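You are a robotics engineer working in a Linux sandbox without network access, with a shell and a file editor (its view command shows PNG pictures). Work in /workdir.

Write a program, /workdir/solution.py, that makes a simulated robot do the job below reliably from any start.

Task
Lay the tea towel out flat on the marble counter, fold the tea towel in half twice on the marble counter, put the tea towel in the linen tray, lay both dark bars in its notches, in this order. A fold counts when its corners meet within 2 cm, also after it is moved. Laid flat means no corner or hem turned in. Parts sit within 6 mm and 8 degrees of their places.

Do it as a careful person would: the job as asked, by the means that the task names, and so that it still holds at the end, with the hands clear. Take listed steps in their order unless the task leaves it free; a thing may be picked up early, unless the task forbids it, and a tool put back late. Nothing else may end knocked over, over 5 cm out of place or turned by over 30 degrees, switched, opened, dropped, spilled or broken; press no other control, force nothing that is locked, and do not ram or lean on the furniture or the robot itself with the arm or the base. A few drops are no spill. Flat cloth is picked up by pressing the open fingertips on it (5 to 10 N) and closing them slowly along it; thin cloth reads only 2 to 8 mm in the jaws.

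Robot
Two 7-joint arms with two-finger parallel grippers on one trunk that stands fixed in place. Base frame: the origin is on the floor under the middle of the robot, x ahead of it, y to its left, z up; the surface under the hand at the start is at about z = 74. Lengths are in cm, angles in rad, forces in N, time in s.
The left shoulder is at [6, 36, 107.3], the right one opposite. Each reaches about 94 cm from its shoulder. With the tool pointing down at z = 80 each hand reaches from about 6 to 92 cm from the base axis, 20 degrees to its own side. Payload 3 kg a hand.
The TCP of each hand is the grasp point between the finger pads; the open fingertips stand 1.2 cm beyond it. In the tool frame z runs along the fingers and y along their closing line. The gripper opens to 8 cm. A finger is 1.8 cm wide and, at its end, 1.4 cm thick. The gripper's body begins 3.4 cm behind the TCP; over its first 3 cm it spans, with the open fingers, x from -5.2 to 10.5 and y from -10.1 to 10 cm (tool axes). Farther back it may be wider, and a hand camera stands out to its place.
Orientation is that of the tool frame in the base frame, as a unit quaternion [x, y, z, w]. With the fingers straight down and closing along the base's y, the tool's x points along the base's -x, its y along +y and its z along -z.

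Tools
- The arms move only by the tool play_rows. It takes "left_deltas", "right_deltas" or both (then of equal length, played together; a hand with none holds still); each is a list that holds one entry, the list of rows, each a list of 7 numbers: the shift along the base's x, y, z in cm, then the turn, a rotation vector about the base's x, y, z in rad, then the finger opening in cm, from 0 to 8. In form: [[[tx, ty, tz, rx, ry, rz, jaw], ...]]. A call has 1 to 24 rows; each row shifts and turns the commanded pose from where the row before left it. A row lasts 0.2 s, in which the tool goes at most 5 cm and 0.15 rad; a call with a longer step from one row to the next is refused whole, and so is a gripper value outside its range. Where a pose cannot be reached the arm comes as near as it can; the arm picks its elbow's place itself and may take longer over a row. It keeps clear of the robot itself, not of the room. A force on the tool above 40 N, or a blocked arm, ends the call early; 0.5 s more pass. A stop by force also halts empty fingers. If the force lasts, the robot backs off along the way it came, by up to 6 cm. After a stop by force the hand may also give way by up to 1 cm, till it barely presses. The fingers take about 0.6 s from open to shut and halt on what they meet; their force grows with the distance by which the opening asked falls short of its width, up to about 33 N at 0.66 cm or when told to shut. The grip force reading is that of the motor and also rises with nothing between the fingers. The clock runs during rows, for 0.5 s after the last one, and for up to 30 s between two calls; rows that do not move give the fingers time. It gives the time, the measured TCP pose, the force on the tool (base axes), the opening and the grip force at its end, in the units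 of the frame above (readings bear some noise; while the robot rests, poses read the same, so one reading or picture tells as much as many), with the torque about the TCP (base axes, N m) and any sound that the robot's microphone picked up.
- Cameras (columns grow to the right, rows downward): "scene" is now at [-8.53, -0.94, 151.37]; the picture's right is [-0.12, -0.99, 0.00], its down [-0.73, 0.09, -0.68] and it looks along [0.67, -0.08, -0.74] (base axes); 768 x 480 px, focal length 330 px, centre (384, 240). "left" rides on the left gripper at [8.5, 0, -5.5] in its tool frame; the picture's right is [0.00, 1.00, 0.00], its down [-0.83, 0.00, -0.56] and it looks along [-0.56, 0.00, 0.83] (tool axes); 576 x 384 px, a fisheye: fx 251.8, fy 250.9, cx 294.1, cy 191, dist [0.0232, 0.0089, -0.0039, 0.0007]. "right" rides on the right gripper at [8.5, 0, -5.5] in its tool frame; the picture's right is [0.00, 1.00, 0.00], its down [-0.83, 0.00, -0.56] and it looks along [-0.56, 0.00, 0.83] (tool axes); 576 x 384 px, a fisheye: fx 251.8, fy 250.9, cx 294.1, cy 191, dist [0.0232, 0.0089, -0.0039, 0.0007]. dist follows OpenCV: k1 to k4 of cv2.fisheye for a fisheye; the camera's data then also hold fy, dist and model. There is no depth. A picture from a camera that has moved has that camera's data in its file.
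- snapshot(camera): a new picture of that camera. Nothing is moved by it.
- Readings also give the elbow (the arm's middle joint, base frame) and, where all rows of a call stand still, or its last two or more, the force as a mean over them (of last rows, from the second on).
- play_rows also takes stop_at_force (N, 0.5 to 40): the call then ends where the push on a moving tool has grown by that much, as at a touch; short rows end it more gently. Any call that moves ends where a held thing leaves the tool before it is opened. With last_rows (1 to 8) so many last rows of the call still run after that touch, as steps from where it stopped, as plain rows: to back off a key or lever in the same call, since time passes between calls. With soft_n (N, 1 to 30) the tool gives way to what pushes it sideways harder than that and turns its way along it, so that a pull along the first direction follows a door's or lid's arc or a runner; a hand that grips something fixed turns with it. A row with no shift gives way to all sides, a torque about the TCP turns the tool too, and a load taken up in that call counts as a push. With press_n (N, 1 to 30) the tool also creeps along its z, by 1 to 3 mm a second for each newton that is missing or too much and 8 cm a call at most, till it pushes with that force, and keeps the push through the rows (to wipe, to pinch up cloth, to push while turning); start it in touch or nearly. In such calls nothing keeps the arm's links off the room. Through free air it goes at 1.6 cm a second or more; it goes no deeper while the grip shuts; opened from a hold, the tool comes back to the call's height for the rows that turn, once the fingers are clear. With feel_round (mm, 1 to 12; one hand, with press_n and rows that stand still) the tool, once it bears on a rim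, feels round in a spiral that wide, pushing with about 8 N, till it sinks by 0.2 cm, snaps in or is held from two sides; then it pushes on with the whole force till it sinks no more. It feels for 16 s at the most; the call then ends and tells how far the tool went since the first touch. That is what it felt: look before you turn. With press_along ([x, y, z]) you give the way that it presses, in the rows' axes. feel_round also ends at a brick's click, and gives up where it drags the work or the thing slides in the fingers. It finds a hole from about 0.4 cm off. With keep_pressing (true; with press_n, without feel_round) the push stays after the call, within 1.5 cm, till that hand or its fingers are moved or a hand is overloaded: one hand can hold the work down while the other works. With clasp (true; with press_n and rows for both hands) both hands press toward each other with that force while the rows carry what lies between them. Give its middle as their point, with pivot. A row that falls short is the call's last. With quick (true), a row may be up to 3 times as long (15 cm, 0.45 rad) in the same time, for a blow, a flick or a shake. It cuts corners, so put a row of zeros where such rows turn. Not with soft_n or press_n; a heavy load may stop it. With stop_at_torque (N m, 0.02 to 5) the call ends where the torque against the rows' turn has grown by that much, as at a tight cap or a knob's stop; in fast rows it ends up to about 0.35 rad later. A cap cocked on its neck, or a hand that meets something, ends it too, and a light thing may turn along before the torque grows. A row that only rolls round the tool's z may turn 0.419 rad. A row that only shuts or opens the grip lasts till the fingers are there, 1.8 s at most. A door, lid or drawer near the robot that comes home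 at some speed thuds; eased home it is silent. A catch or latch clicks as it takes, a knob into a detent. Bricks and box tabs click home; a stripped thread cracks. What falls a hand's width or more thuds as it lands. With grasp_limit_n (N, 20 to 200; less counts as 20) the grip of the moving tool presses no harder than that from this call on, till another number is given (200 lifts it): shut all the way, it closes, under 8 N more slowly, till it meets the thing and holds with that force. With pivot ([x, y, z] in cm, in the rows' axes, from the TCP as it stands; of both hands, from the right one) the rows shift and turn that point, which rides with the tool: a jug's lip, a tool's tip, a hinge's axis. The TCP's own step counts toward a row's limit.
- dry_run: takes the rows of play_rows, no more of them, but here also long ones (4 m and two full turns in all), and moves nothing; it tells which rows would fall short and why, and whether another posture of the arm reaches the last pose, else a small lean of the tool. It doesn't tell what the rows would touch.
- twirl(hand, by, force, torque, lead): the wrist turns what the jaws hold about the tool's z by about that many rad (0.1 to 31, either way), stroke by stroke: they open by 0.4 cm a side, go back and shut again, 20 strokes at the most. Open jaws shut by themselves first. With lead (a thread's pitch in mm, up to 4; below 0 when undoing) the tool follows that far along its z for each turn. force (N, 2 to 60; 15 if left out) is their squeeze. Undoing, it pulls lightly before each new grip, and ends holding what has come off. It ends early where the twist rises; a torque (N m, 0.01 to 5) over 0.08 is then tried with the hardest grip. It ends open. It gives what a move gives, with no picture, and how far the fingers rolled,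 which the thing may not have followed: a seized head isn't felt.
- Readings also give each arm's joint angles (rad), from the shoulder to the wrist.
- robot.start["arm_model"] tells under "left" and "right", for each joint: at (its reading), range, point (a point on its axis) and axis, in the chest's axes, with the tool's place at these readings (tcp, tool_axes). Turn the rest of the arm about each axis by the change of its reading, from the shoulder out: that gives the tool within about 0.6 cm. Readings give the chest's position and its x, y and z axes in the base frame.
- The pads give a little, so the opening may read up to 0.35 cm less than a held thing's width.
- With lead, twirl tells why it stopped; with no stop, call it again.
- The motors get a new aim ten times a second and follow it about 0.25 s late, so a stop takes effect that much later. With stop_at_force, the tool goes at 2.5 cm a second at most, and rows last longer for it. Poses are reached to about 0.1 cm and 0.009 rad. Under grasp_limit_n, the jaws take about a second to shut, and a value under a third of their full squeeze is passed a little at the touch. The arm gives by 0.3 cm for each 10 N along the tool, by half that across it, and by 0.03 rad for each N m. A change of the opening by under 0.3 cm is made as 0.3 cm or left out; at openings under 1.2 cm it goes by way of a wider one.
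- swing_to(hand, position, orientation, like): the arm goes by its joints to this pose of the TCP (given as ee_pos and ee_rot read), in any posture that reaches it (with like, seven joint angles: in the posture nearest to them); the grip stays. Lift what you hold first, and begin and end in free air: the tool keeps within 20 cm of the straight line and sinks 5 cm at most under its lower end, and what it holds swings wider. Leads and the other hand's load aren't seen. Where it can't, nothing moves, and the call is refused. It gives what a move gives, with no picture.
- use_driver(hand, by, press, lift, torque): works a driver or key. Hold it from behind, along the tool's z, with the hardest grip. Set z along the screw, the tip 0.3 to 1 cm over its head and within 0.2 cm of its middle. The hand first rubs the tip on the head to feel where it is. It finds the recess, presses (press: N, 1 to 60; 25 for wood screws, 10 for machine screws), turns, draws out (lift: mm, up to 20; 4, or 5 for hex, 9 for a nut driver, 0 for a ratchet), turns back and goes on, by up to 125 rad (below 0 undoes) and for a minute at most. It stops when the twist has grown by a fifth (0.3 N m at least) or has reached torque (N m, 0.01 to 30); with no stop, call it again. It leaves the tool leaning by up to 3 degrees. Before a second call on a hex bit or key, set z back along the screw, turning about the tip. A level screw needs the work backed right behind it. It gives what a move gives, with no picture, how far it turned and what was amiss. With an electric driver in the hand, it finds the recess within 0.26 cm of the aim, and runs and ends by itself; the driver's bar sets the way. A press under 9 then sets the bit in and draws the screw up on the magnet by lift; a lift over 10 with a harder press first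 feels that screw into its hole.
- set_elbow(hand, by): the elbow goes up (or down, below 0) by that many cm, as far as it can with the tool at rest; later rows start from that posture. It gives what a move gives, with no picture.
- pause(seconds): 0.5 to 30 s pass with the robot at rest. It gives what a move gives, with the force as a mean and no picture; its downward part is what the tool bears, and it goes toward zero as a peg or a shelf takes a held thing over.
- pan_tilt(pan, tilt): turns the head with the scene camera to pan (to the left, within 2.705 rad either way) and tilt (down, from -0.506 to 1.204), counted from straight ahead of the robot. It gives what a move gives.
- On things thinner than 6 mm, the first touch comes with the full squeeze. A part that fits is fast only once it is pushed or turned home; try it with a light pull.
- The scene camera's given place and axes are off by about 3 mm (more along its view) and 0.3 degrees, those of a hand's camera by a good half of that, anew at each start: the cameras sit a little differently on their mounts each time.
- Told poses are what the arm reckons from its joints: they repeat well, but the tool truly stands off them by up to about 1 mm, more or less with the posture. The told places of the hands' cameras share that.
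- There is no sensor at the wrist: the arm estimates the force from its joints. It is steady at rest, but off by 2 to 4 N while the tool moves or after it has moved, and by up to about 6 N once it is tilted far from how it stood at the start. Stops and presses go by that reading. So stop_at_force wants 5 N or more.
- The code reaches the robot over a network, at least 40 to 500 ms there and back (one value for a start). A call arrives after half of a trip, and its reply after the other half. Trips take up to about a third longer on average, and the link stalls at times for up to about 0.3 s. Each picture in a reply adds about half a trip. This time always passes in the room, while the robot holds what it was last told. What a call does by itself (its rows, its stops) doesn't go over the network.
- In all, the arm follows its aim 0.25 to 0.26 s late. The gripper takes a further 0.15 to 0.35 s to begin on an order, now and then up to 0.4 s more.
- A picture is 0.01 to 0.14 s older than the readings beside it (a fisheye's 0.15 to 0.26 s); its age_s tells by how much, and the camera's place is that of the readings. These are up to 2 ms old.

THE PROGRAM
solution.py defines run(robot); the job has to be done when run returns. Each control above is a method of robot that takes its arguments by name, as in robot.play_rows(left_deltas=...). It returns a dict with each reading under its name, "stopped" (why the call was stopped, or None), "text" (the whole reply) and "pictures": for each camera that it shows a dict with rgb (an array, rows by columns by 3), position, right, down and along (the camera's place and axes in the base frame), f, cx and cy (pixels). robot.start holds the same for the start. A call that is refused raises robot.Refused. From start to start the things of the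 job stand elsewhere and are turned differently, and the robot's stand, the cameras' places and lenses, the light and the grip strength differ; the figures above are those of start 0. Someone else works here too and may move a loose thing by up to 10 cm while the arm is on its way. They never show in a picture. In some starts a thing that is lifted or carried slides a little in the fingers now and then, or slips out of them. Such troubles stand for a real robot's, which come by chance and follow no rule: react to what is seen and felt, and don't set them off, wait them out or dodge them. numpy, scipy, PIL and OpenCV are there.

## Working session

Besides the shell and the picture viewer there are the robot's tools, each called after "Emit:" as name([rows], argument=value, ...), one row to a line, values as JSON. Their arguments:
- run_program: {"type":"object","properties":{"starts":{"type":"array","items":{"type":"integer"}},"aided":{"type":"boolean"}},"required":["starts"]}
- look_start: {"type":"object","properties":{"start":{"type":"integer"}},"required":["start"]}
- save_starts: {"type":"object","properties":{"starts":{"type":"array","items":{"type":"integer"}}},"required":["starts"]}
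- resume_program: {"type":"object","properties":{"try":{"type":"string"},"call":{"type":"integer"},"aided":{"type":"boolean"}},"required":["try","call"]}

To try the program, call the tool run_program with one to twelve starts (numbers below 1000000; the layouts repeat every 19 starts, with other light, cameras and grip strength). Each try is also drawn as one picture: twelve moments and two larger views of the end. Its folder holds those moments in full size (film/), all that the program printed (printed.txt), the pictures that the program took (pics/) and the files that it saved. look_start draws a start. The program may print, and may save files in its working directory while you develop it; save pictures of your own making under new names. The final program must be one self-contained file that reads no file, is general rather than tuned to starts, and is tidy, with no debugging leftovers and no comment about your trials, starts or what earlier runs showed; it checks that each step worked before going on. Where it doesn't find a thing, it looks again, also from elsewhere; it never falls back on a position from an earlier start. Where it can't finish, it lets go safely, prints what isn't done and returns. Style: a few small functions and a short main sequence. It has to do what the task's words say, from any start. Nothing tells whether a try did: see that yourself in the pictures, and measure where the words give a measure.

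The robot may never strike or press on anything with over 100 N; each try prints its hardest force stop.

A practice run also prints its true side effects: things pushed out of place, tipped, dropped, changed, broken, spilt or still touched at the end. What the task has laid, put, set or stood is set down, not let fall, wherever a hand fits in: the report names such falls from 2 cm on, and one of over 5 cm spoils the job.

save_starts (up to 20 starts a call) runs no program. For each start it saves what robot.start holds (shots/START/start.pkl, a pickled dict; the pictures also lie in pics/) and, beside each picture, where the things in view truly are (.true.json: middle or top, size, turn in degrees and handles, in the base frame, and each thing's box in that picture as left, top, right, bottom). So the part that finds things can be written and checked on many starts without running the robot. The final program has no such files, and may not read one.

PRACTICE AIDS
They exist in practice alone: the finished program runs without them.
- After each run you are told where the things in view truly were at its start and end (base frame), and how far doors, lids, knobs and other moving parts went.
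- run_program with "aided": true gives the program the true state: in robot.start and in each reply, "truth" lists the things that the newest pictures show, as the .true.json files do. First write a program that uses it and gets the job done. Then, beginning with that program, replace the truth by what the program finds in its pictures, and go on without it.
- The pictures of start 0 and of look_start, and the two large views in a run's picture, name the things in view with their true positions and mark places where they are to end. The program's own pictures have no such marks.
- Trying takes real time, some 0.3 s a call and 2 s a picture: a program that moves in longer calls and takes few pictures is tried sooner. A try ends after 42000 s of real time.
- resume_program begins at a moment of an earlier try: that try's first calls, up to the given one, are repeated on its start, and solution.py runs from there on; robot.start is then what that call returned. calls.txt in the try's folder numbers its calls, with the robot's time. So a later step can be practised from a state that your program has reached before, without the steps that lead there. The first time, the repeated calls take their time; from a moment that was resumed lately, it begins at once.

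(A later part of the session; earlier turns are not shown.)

```bash
cd /workdir; ls; ls src dev runs; cat src/p0_head.py src/p1_see.py src/p2_things.py
```

```text
dev
pics
runs
shots
solution.py
src
start0
v
dev:
base.py
e1.py
e10.py
e2.py
e3.py
e4.py
e5.py
e6.py
e7.py
e8.py
e9.py
sheet.py
t_corner.py
tools.py

runs:
002_start0
003_start0
003_start1
003_start7
003_start8
004_start0
004_start1
004_start15
004_start16
004_start4
004_start7
004_start8
004_start9
005_start0
005_start12
005_start18
005_start2
005_start3
005_start6
006_start2
007_start2
008_start2
009_start2
010_start2
011_start2
012_start2
013_start2

src:
p0_head.py
p1_see.py
p2_things.py
"""Spread a tea towel, fold it twice, put it in the linen tray and lay two bars across it.

Lengths are in cm and angles in degrees, in the robot's base frame.
"""
from collections import namedtuple
from itertools import permutations, product

import cv2
import numpy as np
from scipy import ndimage
from scipy.optimize import least_squares, minimize
from scipy.spatial.transform import Rotation

TOP = 74.0                      # height of the counter
TOUCH = 75.4                    # TCP height with the fingertips on cloth
LONG, SHORT = 45.0, 35.0        # the towel's sides
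STRIPE = 1.765                  # width of its stripes
TRAY = (28.0, 22.8)             # outer size of the tray
RIM, END_WALL = 78.6, 77.3      # heights of its notched walls and of its end walls
NOTCH = 6.0                     # the notches lie this far from its middle
BAR = (24.4, 1.6)               # length and thickness of a bar
HANDS = ("left", "right")
SHOULDER = {"left": np.array([6, 36, 107.3]), "right": np.array([6, -36, 107.3])}


class Trouble(Exception):
    """A step did not work out."""


def unit(v):
    return np.asarray(v, float) / np.linalg.norm(v)


def way(angle):
    return np.array([np.cos(np.radians(angle)), np.sin(np.radians(angle))])


def heading(v):
    return np.degrees(np.arctan2(v[1], v[0]))


def left_of(v):
    return np.array([-v[1], v[0]])


# ---------------------------------------------------------------- seeing

def project(pic, points):
    """Pixel columns and rows of base-frame points."""
    d = points - np.asarray(pic["position"])
    x, y, z = d @ pic["right"], d @ pic["down"], d @ pic["along"]
    r = np.maximum(np.hypot(x, y), 1e-9)
    t = np.arctan2(r, z)
    if "dist" in pic:
        t = t * (1 + sum(k * t ** (2 * i + 2) for i, k in enumerate(pic["dist"])))
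    else:
        t = np.tan(np.minimum(t, 1.5))
    return pic["cx"] + pic["f"] * t * x / r, pic["cy"] + pic.get("fy", pic["f"]) * t * y / r


def marble_white(rgb):
    """The log colour of the marble: the brightest large part of a picture."""
    rgb = cv2.blur(rgb.astype("f"), (5, 5))[:260].reshape(-1, 3)
    rgb = rgb[rgb.max(1) < 250]
    least = rgb.min(1)
    return np.log(np.median(rgb[least > np.percentile(least, 88)], 0) + 2)


def balanced(pic, white):
    """The picture with its log colours against the marble's."""
    return {**pic, "log": (np.log(cv2.GaussianBlur(pic["rgb"].astype("f"), (0, 0), 0.6) + 2) - white).astype("f")}


def colours(pic, points):
    """Brightness, redness and yellowness at a grid of points, and which of them are in view."""
    u, v = project(pic, points)
    r, g, b = np.moveaxis(cv2.remap(pic["log"], u.astype("f"), v.astype("f"), cv2.INTER_LINEAR), -1, 0)
    rows, cols = pic["log"].shape[:2]
    seen = (u > 1) & (u < cols - 2) & (v > 1) & (v < rows - 2)
    if "dist" in pic:
        seen &= (np.hypot(u - pic["cx"], v - pic["cy"]) < 280) & (v < 325)
    return g, r - g, g - b, seen


class Plan:
    """A picture laid out on a level plane, with rows along x and columns along y."""

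    def __init__(self, pic, low, high, z=TOP + 0.1, res=5):
        self.low, self.res = np.array(low, float), res
        self.x, self.y = np.meshgrid(*[np.arange(a, b, 1 / res) for a, b in zip(low, high)], indexing="ij")
        points = np.stack([self.x, self.y, np.full_like(self.x, z)], -1)
        self.light, self.red, self.yellow, self.seen = colours(pic, points)

    def at(self, image, points):
        return ndimage.map_coordinates(image, ((points - self.low) * self.res).T, order=1, mode="nearest")

    def points(self, mask):
        return np.stack([self.x[mask], self.y[mask]], -1)

    def disc(self, width):
        n = int(width * self.res) | 1
        return cv2.getStructuringElement(cv2.MORPH_ELLIPSE, (n, n))

    def opened(self, mask, width):
        return cv2.morphologyEx(mask.astype("u1"), cv2.MORPH_OPEN, self.disc(width)) > 0

    def closed(self, mask, width):
        return cv2.morphologyEx(mask.astype("u1"), cv2.MORPH_CLOSE, self.disc(width)) > 0


def largest(mask):
    labels, count = ndimage.label(mask)
    return labels == 1 + np.argmax(np.bincount(labels.ravel(), minlength=2)[1:]) if count else mask


class Cloth(Plan):
    """A plan of the towel: tone runs from 0 (no cloth) to 1 (red check), mask is its outline."""

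    def __init__(self, pic, counter, z=TOP + 0.1):
        super().__init__(pic, (counter.front - 10, counter.left - 80), (counter.front + 50, counter.left + 6), z)
        beside = (self.x < counter.front + 0.3) | (self.y > counter.left - 0.3)
        spots = (self.red > 0.7) & (self.yellow < 0.25) & self.seen & (self.x > counter.front - 0.5)
        spots = self.opened(spots, 0.5)
        near = cv2.dilate(largest(self.closed(spots, 6)).astype("u1"), self.disc(9)) > 0
        tint = self.red + 0.8 * self.yellow
        marble = (self.seen & ~near & ~beside & (np.abs(tint) < 0.15) & (self.light > -1.2)).astype("f")
        spread = lambda image: cv2.GaussianBlur(image, (0, 0), 4 * self.res)
        tint = tint - spread(tint * marble) / (spread(marble) + 1e-4)
        self.tone = (np.log1p(np.clip(tint, 0, 1) / 0.1) / np.log1p(10)).astype("f")
        other = ((self.yellow > np.where(beside, 0.12, 0.25)) | beside & (self.light < -0.8)) & (self.red < 0.7)
        self.tone[~self.seen | ~near | self.opened(other, 0.5)] = 0
        self.mask = ndimage.binary_fill_holes(largest(self.opened(self.closed(self.tone > 0.36, 2.4), 1.0)))


def check_pattern(p, q, reds, firsts=(1.32, 1.615)):
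    """The tone at p along the long hem and q along the short hem from a corner.

    reds tells for both hems whether the first stripe across them is a red one.
    """
    a, b = [0.5 + (0.5 - red) * np.tanh(2.7 * np.sin(np.pi * (np.maximum(s, 0.5) - first) / STRIPE))
            for s, red, first in zip((p, q), reds, firsts)]
    inside = (1 + np.tanh(p / 0.2)) * (1 + np.tanh(q / 0.2)) / 4
    return inside * np.minimum(0.22 + 0.3 * (a + b) + 0.4 * a * b, 1)


def corner_weight(p, q):
    """How much each spot round a corner counts: most of all the bare marble next to it."""
    edge = np.minimum(p, q)
    weight = (edge > -2) * (np.maximum(p, q) < 5.2) * np.exp(-(p * p + q * q) / 25) * np.where(edge < -0.3, 2, 1)
    return weight / weight.sum()


Corner = namedtuple("Corner", "at long short reds misfit")


def fit_corner(cloth, at, long, short, reds):
    """Refine a corner's place and the directions of its hems against the check pattern."""
    p, q = np.mgrid[-1.9:5.2:0.25, -1.9:5.2:0.25].reshape(2, -1)
    model, weight = check_pattern(p, q, reds), corner_weight(p, q)
    spots = lambda s: s[:2] + np.outer(p, s[2:4]) + np.outer(q, s[4:])

    def residual(s):
        error = cloth.at(cloth.tone, spots(s)) - model
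        stretch = [np.hypot(*s[2:4]) - 1, np.hypot(*s[4:]) - 1, 0.15 * s[2:4] @ s[4:]]
        return np.r_[np.sqrt(weight) * (error - np.clip(weight @ error, -0.1, 0.1)), 0.3 * np.array(stretch)]

    s = least_squares(residual, np.r_[at, long, short], x_scale=[1, 1, .2, .2, .2, .2], max_nfev=25).x
    unseen = weight @ (1 - cloth.at(cloth.seen.astype("f"), spots(s)))
    return Corner(s[:2], unit(s[2:4]), unit(s[4:]), reds, np.linalg.norm(residual(s)) + 0.3 * unseen)


def find_corners(cloth, limit=0.2):
    """The towel's corners that lie open on the marble, the clearest first."""
    offsets = np.moveaxis(np.mgrid[-7:7.01:2 / cloth.res, -7:7.01:2 / cloth.res], 0, -1)
    small = cv2.GaussianBlur(cloth.tone, (0, 0), 1)[::2, ::2]
    blur = lambda image, kernel: cv2.filter2D(image, -1, kernel.astype("f"), borderType=cv2.BORDER_CONSTANT)
    hems = [np.array([way(a), way(a + span)]) for a in range(0, 360, 10) for span in (78, 98)]
    fits = []
    for reds in product((0, 1), repeat=2):
        errors = []
        for hem in hems:
            p, q = np.moveaxis(offsets @ np.linalg.inv(hem), -1, 0)
            model, weight = check_pattern(p, q, reds, (1.47, 1.47)), corner_weight(p, q)
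            errors.append(blur(small ** 2, weight) - 2 * blur(small, weight * model) + (weight * model ** 2).sum())
        error, best = np.min(errors, 0), np.argmin(errors, 0)
        dips = np.argwhere((error == ndimage.minimum_filter(error, 5)) & (error < 0.035))
        for dip in sorted(dips, key=lambda d: error[tuple(d)])[:4]:
            at, (u, v) = cloth.low + dip * 2 / cloth.res, hems[best[tuple(dip)]]
            fits += [fit_corner(cloth, at, u, v, reds), fit_corner(cloth, at, v, u, reds[::-1])]
    corners = []
    for fit in sorted(fits, key=lambda c: c.misfit):
        if fit.misfit < limit and all(np.linalg.norm(fit.at - c.at) > 4 for c in corners):
            corners.append(fit)
    return corners


Counter = namedtuple("Counter", "front left")
Pose = namedtuple("Pose", "at angle")


def commonest(values, within=0.7):
    """The value round which most of the values gather."""
    values = np.asarray(values)
    close = np.abs(values[:, None] - values) < within
    return float(np.median(values[close[close.sum(1).argmax()]]))


def find_counter(pic):
    """The front and left edges of the marble."""
    plan = Plan(pic, (20, -80), (100, 80), TOP, res=4)
    pale = (np.abs(plan.red) < 0.13) & (np.abs(plan.yellow) < 0.1) & (plan.light > -0.85) & plan.seen
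    marble = largest(plan.opened(plan.closed(pale, 0.8), 4))
    if marble.sum() < 1200 * plan.res ** 2:
        return None
    front = commonest(plan.x[marble.argmax(0), 0][marble.any(0)])
    rows = marble.any(1) & (plan.x[:, 0] < front + 30)
    return Counter(front, commonest(plan.y[0, -1 - marble[:, ::-1].argmax(1)][rows]))


def find_card(pics, counter):
    """Points along the foot of the printed card at the back, from the plane in which two views of its print agree."""
    across, up = np.meshgrid(np.arange(-40, 40, 0.7), np.arange(0, 18, 0.7))

    def card(s):
        foot = np.array([s[0], counter.left - 45]) + across[..., None] * way(90 + s[1])
        return np.dstack([foot + (up * np.sin(np.radians(s[2])))[..., None] * way(s[1]),
                          TOP + up * np.cos(np.radians(s[2]))])

    def prints(s):
        views = [colours(pic, card(s)) for pic in pics]
        return [np.clip(-red - yellow - 0.2, 0, 0.4) * views[0][3] * views[1][3] for _, red, yellow, _ in views]

    def discord(s):
        a, b = prints(s)
        return -(a * b).sum() / np.sqrt((a * a).sum() * (b * b).sum() + 1)

    guess = min(product(counter.front + np.arange(28, 56, 1.5), range(-24, 25, 6), (10, 25)), key=discord)
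    best = minimize(discord, guess, method="Nelder-Mead", options={"initial_simplex": guess + np.eye(4, 3) * (1, 4, 6)})
    if best.fun > -0.6:
        return None
    printed = across[np.minimum(*prints(best.x)) > 0.1]
    return card(best.x)[0, (across[0] > printed.min() - 5) & (across[0] < printed.max() + 5), :2]


def woodiness(red, yellow):
    return np.clip((np.minimum(yellow - 0.1, 2 * red + 0.1)) / 0.35, 0, 1)


def find_tray(pic, counter):
    """The rough pose of the tray, with its angle along the notched walls."""
    plan = Plan(pic, (counter.front, counter.left - 115), (counter.front + 59, counter.left - 50), TOP + 3, res=3)
    wood = plan.opened(plan.closed((woodiness(plan.red, plan.yellow) > 0.6) & plan.seen, 1.5), 0.5)
    labels, count = ndimage.label(wood)
    for k in range(count):
        at, size, angle = cv2.minAreaRect(plan.points(labels == k + 1).astype("f"))
        if abs(max(size) - TRAY[0]) < 4.5 and abs(min(size) - TRAY[1]) < 4.5:
            return Pose(np.array(at), (angle + 90 * (size[1] > size[0]) + 90) % 180 - 90)
    return None


def fit_tray(pic, rough):
    """The exact pose of the tray, from its outline as seen from above it."""
    along, out = np.meshgrid(np.linspace(-0.45, 0.45, 31), np.arange(-0.5, 0.9, 0.1))
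    ends = [np.dstack([s * (TRAY[0] / 2 + out), along * TRAY[1], 0 * out + END_WALL]) for s in (-1, 1)]
    sides = [np.dstack([along * TRAY[0], s * (TRAY[1] / 2 + out), 0 * out + RIM]) for s in (-1, 1)]
    outline, inside = np.vstack(ends + sides), np.vstack([0.5 - 0.5 * np.tanh(out / 0.15)] * 4)

    def misfit(s):
        points = outline @ Rotation.from_euler("z", s[2], degrees=True).as_matrix().T + [s[0], s[1], 0]
        _, red, yellow, _ = colours(pic, points)
        return np.abs(woodiness(red, yellow) - inside).mean()

    steps = np.arange(-2, 2.1, 0.5)
    guess = min((np.r_[rough.at, rough.angle] + d for d in product(steps, steps, (-3, 0, 3))), key=misfit)
    best = minimize(misfit, guess, method="Nelder-Mead", options={"initial_simplex": guess + np.eye(4, 3) * (.3, .3, 1)})
    return Pose(best.x[:2], best.x[2]) if best.fun < 0.25 else None


def find_bars(pic, counter, z=TOP + BAR[1] / 2):
    """The poses of the dark bars whose middles are at height z."""
    plan = Plan(pic, (counter.front - 4, counter.left - 125), (counter.front + 55, counter.left - 40), z, res=4)
    dark = ((plan.red > 0.2) & (plan.red < 0.75) & (plan.yellow < 0.3) & (plan.yellow > 0.03) & (plan.light < -0.55)
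            & plan.seen & (plan.x > counter.front + 0.2))
    dark = plan.opened(dark, 0.8).astype("f")
    offsets = np.moveaxis(np.mgrid[-14:14.01:1 / plan.res, -14:14.01:1 / plan.res], 0, -1)
    angles, scores = np.arange(-180, 0, 3), []
    for angle in angles:
        p, q = np.abs(offsets @ way(angle)), np.abs(offsets @ way(angle + 90))
        core, flank = (p < BAR[0] / 2) & (q < 0.7), (p < BAR[0] / 2) & (q > 1.5) & (q < 2.3)
        scores.append(cv2.filter2D(dark, -1, (core / core.sum() - 0.6 * flank / flank.sum()).astype("f")))
    score, bars = np.max(scores, 0), []
    while score.max() > 0.6:
        i, j = np.unravel_index(score.argmax(), score.shape)
        at, u = np.array([plan.x[i, j], plan.y[i, j]]), way(angles[np.argmax([s[i, j] for s in scores])])
        p, q = [(plan.x - at[0]) * v[0] + (plan.y - at[1]) * v[1] for v in (u, left_of(u))]
        body = largest((dark > 0) & (np.abs(p) < 16) & (np.abs(q) < 1.7))
        slope, side = np.polyfit(p[body], q[body], 1)
        first, last = np.percentile(p[body], (0.5, 99.5))
        if abs(last - first - BAR[0]) < 2:
            middle = (first + last) / 2
            bars.append(Pose(at + middle * u + (side + slope * middle) * left_of(u), heading(u + slope * left_of(u))))
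        score[(np.abs(p) < 16) & (np.abs(q) < 1.7)] = 0
    return bars
```

```bash
cd /workdir; cat dev/base.py; cat dev/tools.py; cat dev/sheet.py; cat dev/t_corner.py
```

```text
import time
import builtins
def print(*a):
    with open("log.txt","a") as f: builtins.print(*a,file=f)
import numpy as np
import cv2
from scipy.spatial.transform import Rotation as Rot, Slerp

HANDS = ("left", "right")
DOWN = Rot.from_quat([0, 1, 0, 0])

def tool(yaw=0.0, lean=0.0, roll=0.0):
    return Rot.from_euler("z", yaw, degrees=True) * Rot.from_euler("y", -lean, degrees=True) * Rot.from_euler("x", roll, degrees=True) * DOWN

def project(c, P):
    d = np.asarray(P, float) - c["position"]
    x, y, z = d @ c["right"], d @ c["down"], d @ c["along"]
    if "dist" in c:
        r = np.maximum(np.hypot(x, y), 1e-9); th = np.arctan2(r, z); k = c["dist"]
        td = th * (1 + k[0]*th**2 + k[1]*th**4 + k[2]*th**6 + k[3]*th**8)
        return np.stack([c["cx"] + c["f"]*td*x/r, c["cy"] + c["fy"]*td*y/r], -1)
    return np.stack([c["cx"] + c["f"]*x/z, c["cy"] + c["f"]*y/z], -1)

class Bot:
    def __init__(s, robot):
        s.r = robot; s.last = robot.start
        s.jaw = {h: (8.0 if s.last[h + "_opening"] > 7.5 else 0.0 if s.last[h + "_opening"] < 1 else s.last[h + "_opening"]) for h in HANDS}
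    def pos(s, h): return np.array(s.last[h + "_ee_pos"], float)
    def rot(s, h): return Rot.from_quat(s.last[h + "_ee_rot"])
    def note(s, tag=""):
        l = s.last
        print(f"[{l['t']:.1f}] {tag}", *[f"{h[0]}:{l[h+'_ee_pos']} F{l[h+'_force']} o{l[h+'_opening']} g{l[h+'_grip_force']}" for h in HANDS if h+'_ee_pos' in l], l["stopped"] or "")
    def call(s, name, **k):
        r = getattr(s.r, name)(**k)
        s.last = {**s.last, **r}
        return r
    def path(s, paths, **k):
        n = len(next(iter(paths.values())))
        rows = {}
        for h, pts in paths.items():
            p, R = s.pos(h), s.rot(h); rows[h] = []
            for q, Q, j in pts:
                rows[h].append([*map(float, q - p), *map(float, (Q * R.inv()).as_rotvec()), float(j)]); p, R = q, Q
            s.jaw[h] = pts[-1][2]
        for i in range(0, n, 24):
            r = s.call("play_rows", **{h + "_deltas": [rows[h][i:i+24]] for h in rows}, **k)
            if r["stopped"]: break
        return r
    def move(s, step=4.0, n=1, opts={}, **goals):
        g = {}
        for h, a in goals.items():
            a = list(a) + [None] * (3 - len(a))
            p = s.pos(h) if a[0] is None else np.array(a[0], float)
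            R = s.rot(h) if a[1] is None else a[1]
            j = s.jaw[h] if a[2] is None else a[2]
            g[h] = (p, R, j)
            n = max(n, int(np.ceil(np.linalg.norm(p - s.pos(h)) / step)), int(np.ceil((R * s.rot(h).inv()).magnitude() / 0.14)))
        t = np.arange(1, n + 1) / n
        paths = {h: [(s.pos(h) + (p - s.pos(h)) * a, Rot.from_rotvec((R * s.rot(h).inv()).as_rotvec() * a) * s.rot(h), j) for a in t] for h, (p, R, j) in g.items()}
        return s.path(paths, **opts)
    def snap(s, cam):
        r = s.r.snapshot(camera=cam)
        s.truth = r.get("truth")
        return r["pictures"][cam]
    def thing(s, name):
        t = s.truth
        if isinstance(t, dict): t = t["things"]
        return [x for x in t if x["name"] == name]
    def pinch(s, hands, width, force=7, steps=8):
        rows = [[0,0,0,0,0,0,float(width)]]*1 + [[0,0,0,0,0,0,float(j)] for j in np.linspace(width, 0, steps + 1)[1:]]
        r = s.call("play_rows", **{h + "_deltas": [rows] for h in hands}, press_n=force)
        for h in hands: s.jaw[h] = 0
        return r
    def corners(s):
        t = s.last["truth"]
        tw = [x for x in t if x["name"] == "tea towel"]
        if not tw: return None
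        print("   corners", tw[0]["own_corners"], tw[0]["lies_open"], tw[0]["top_z"])
        return np.array(tw[0]["own_corners"])

SHOULDER = {"left": np.array([6, 36, 107.3]), "right": np.array([6, -36, 107.3])}
def stretch(h, p, R):
    z = R.apply([0, 0, 1]); v = np.asarray(p) - 20.7 * z - SHOULDER[h]
    par = v @ z
    return np.hypot(par, np.linalg.norm(v - par * z) - 8.8)
def fit(h, p, R, lim=68):
    d = np.asarray(p, float) - SHOULDER[h]; d[2] = 0; d /= np.linalg.norm(d)
    ax = np.cross(d, [0, 0, 1])
    for a in np.radians(np.arange(0, 80, 2)):
        Q = Rot.from_rotvec(ax * a) * R
        if stretch(h, p, Q) <= lim: break
    return (np.asarray(p, float), Q)
def unit(v):
    v = np.array(v, float); v[2] = 0
    return v / np.linalg.norm(v)
def heading(u): return np.degrees(np.arctan2(u[1], u[0]))
def go(b, tag, step=4.0, **g):
    r = b.move(step=step, **{h: (*fit(h, a[0], a[1]), a[2] if len(a) > 2 else None) for h, a in g.items()})
    b.note(tag)
    if any(np.linalg.norm(b.pos(h) - a[0]) > 0.8 for h, a in g.items()): print("SHORT", r["text"].split("head pan")[-1])
    return b.corners()

def pinch2(b, h, w, force=7, mode=0):
    b.call("play_rows", **{k + "_deltas": [[[0,0,0,0,0,0,float(w)]]*3] for k in h}, press_n=force); b.note("press")
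    if mode == 0:
        rows = [[0,0,0,0,0,0,float(j)] for j in np.arange(w - .7, 1.3, -.7)] + [[0,0,0,0,0,0,0.0]]
        r = b.call("play_rows", **{k + "_deltas": [rows] for k in h})
    else:
        r = b.call("play_rows", **{k + "_deltas": [[[0,0,0,0,0,0,0.0]]] for k in h})
    for k in h: b.jaw[k] = 0
    b.note(f"pinch{mode}")
def redmap(c, x0, x1, y0, y1, s):
    X, Y = np.meshgrid(np.arange(x0, x1, 1/s), np.arange(y0, y1, 1/s), indexing="ij")
    uv = project(c, np.stack([X, Y, np.full_like(X, 74.2)], -1)).astype("f")
    im = cv2.remap(c["rgb"], uv[..., 0], uv[..., 1], cv2.INTER_LINEAR).astype(float) + 1
    return X, Y, (im[..., 0] - im[..., 1]) / (im[..., 0] + im[..., 1])
def bisector(c, p):
    X, Y, a = redmap(c, p[0]-5, p[0]+5, p[1]-5, p[1]+5, 5)
    m = (a > np.percentile(a, 30) + 0.07) & (np.hypot(X-p[0], Y-p[1]) < 4.5)
    return unit([X[m].mean()-p[0], Y[m].mean()-p[1], 0])
def corner_pinch(b, h, c, u, d=2.6, w=3.2, shots=True, mode=0):
    g = np.array([*(c + d * u)[:2], 0]); R = tool(heading(u))
    go(b, "over", **{h: (g + [0, 0, 86], R, w)})
    u = bisector(b.snap(h), c); print("bisector", heading(u))
    g = np.array([*(c + d * u)[:2], 0]); R = tool(heading(u))
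    b.move(step=3, **{h: (g + [0, 0, 78], R, w)})
    b.move(step=2, **{h: (g + [0, 0, 75.4], R, w)})
    pinch2(b, [h], w, mode=mode)
    if shots: b.snap(h)
    return g
def ry(a): return Rot.from_euler("y", -a, degrees=True)
def rx(a): return Rot.from_euler("x", a, degrees=True)
def hem_pinch(b, G, w=4.4, force=7, z=75.4):
    hs = list(G)
    up = lambda z: {h: (np.array([G[h][0][0], G[h][0][1], z]), G[h][1], w) for h in hs}
    b.move(**up(82)); b.move(step=2.5, **up(z))
    zz = lambda js: {k + "_deltas": [[[0,0,0,0,0,0,float(j)] for j in js]] for k in hs}
    b.call("play_rows", **zz([w]*2 + list(np.linspace(w, 1.4, 5)[1:])), press_n=force); b.note("press")
    b.call("play_rows", **zz([0])); b.note("shut")
    for h in hs: b.jaw[h] = 0; b.snap(h)
def curve(b, step=2.5, **W):
    pts = {h: [(b.pos(h), b.rot(h))] + [(np.array(p, float), R) for p, R in w] for h, w in W.items()}
    out = {h: [] for h in W}
    for i in range(len(next(iter(W.values())))):
        n = max(max(int(np.ceil(np.linalg.norm(q[i+1][0] - q[i][0]) / step)), int(np.ceil((q[i+1][1] * q[i][1].inv()).magnitude() / .14))) for q in pts.values())
        for h, q in pts.items():
            (p, P), (r, Q) = q[i], q[i+1]
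            out[h] += [(p + (r - p) * a, Rot.from_rotvec((Q * P.inv()).as_rotvec() * a) * P, b.jaw[h]) for a in np.arange(1, n + 1) / n]
    b.path(out); b.note("curve")
    return b.corners()
import cv2,numpy as np,json,pickle,glob,os,sys
def proj(c,P):
    d=np.asarray(P,float)-c['position']
    x,y,z=d@c['right'],d@c['down'],d@c['along']
    if 'dist' in c:
        r=np.maximum(np.hypot(x,y),1e-9);th=np.arctan2(r,z);k=c['dist']
        td=th*(1+k[0]*th**2+k[1]*th**4+k[2]*th**6+k[3]*th**8)
        return np.stack([c['cx']+c['f']*td*x/r,c['cy']+c['fy']*td*y/r],-1)
    return np.stack([c['cx']+c['f']*x/z,c['cy']+c['f']*y/z],-1)
def load(p):
    p=p[:-4] if p.endswith('.png') else p
    c=json.load(open(p+'.json'))
    for k in('position','right','down','along','dist'):
        if k in c:c[k]=np.array(c[k],float)
    c['rgb']=cv2.imread(p+'.png')[...,::-1].copy()
    return c
def top(c,x0,x1,y0,y1,s,z=74.1):
    X,Y=np.meshgrid(x1-np.arange(int((x1-x0)*s))/s,y1-np.arange(int((y1-y0)*s))/s,indexing='ij')
    uv=proj(c,np.stack([X,Y,np.full_like(X,z)],-1)).astype('f')
    return cv2.remap(c['rgb'][...,::-1].copy(),uv[...,0],uv[...,1],cv2.INTER_CUBIC)
def truth(i,name):
    out=[]
    for c in('scene','left','right'):
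        for x in json.load(open(f'/workdir/shots/{i}/pics/000_{c}.true.json'))['things']:
            x.pop('box',None)
            if x['name']==name and x not in out: out.append(x)
    return out
def grid(ims,n):
    h=max(i.shape[0] for i in ims);w=max(i.shape[1] for i in ims)
    ims=[cv2.copyMakeBorder(i,0,h-i.shape[0],0,w-i.shape[1],0) for i in ims]
    while len(ims)%n: ims.append(ims[0]*0)
    return np.vstack([np.hstack(ims[i:i+n]) for i in range(0,len(ims),n)])
import sys;sys.path.insert(0,'/workdir/dev')
from tools import *
d=sys.argv[1]; n=int(sys.argv[2]); sc=float(sys.argv[3])
ps=sorted(p for p in glob.glob(d+'/pics/*.png') if not os.path.basename(p).startswith('000'))
if len(sys.argv)>4: ps=eval('ps['+sys.argv[4]+']')
out=[]
for p in ps:
    im=cv2.imread(p)
    im=im[0:384,96:672] if 'scene' in p else im
    im=cv2.resize(im[:340,48:528],None,fx=sc,fy=sc,interpolation=cv2.INTER_AREA)
    cv2.putText(im,os.path.basename(p)[:-4],(5,14),0,.45,(0,255,0),1); out.append(im)
cv2.imwrite('/workdir/v/a.png',grid(out,n))
import sys,time;sys.path.insert(0,'/workdir/dev')
from tools import *
exec(open('/workdir/src/p0_head.py').read()); exec(open('/workdir/src/p1_see.py').read())
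exec(open('/workdir/src/p2_things.py').read())
def draw(plan,tone,mask,cs,tag):
    im=cv2.applyColorMap((tone*255).astype('u1'),cv2.COLORMAP_BONE)
    cv2.drawContours(im,cv2.findContours(mask.astype('u1'),0,1)[0],-1,(255,120,0),1)
    P=lambda p:tuple(np.round((p-plan.low)*plan.res).astype(int)[::-1].tolist())
    for c in cs:
        cv2.line(im,P(c.at),P(c.at+5*c.long),(0,255,0),1);cv2.line(im,P(c.at),P(c.at+3*c.short),(0,0,255),1)
    im=im[::-1,::-1].copy()
    for c in cs:
        x,y=P(c.at); cv2.putText(im,f'{c.reds[0]}{c.reds[1]} {c.misfit*100:.0f}',(im.shape[1]-x-14,im.shape[0]-y+12),0,.38,(0,255,255),1)
    cv2.putText(im,tag,(13,47),0,.4,(0,255,0),1)
    return im[35:-15,10:-60]
if __name__=='__main__':
    ims=[]
    for p in sys.argv[1:]:
        i=int(p.split('start')[1].split('/')[0]); t=truth(i,'marble counter')[0]['top']; F=t[0]-29.5; cy=t[1]
        c=load(p); c=balanced(c,marble_white(c['rgb'])); t0=time.time()
        plan=Cloth(c,Counter(F,cy+50.5)); tone,mask=plan.tone,plan.mask; cs=find_corners(plan,.13)
        print(p[5:],round(time.time()-t0,1),[(np.round(k.at,1).tolist(),k.reds,round(float(k.misfit),3)) for k in cs[:4]], truth(i,'tea towel')[0]['own_corners'][0] if '002_' in p[-16:] else '')
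        ims.append(draw(plan,tone,mask,cs,p[5:].replace('/pics','')))
    cv2.imwrite('/workdir/v/a.png',grid(ims,4))
```

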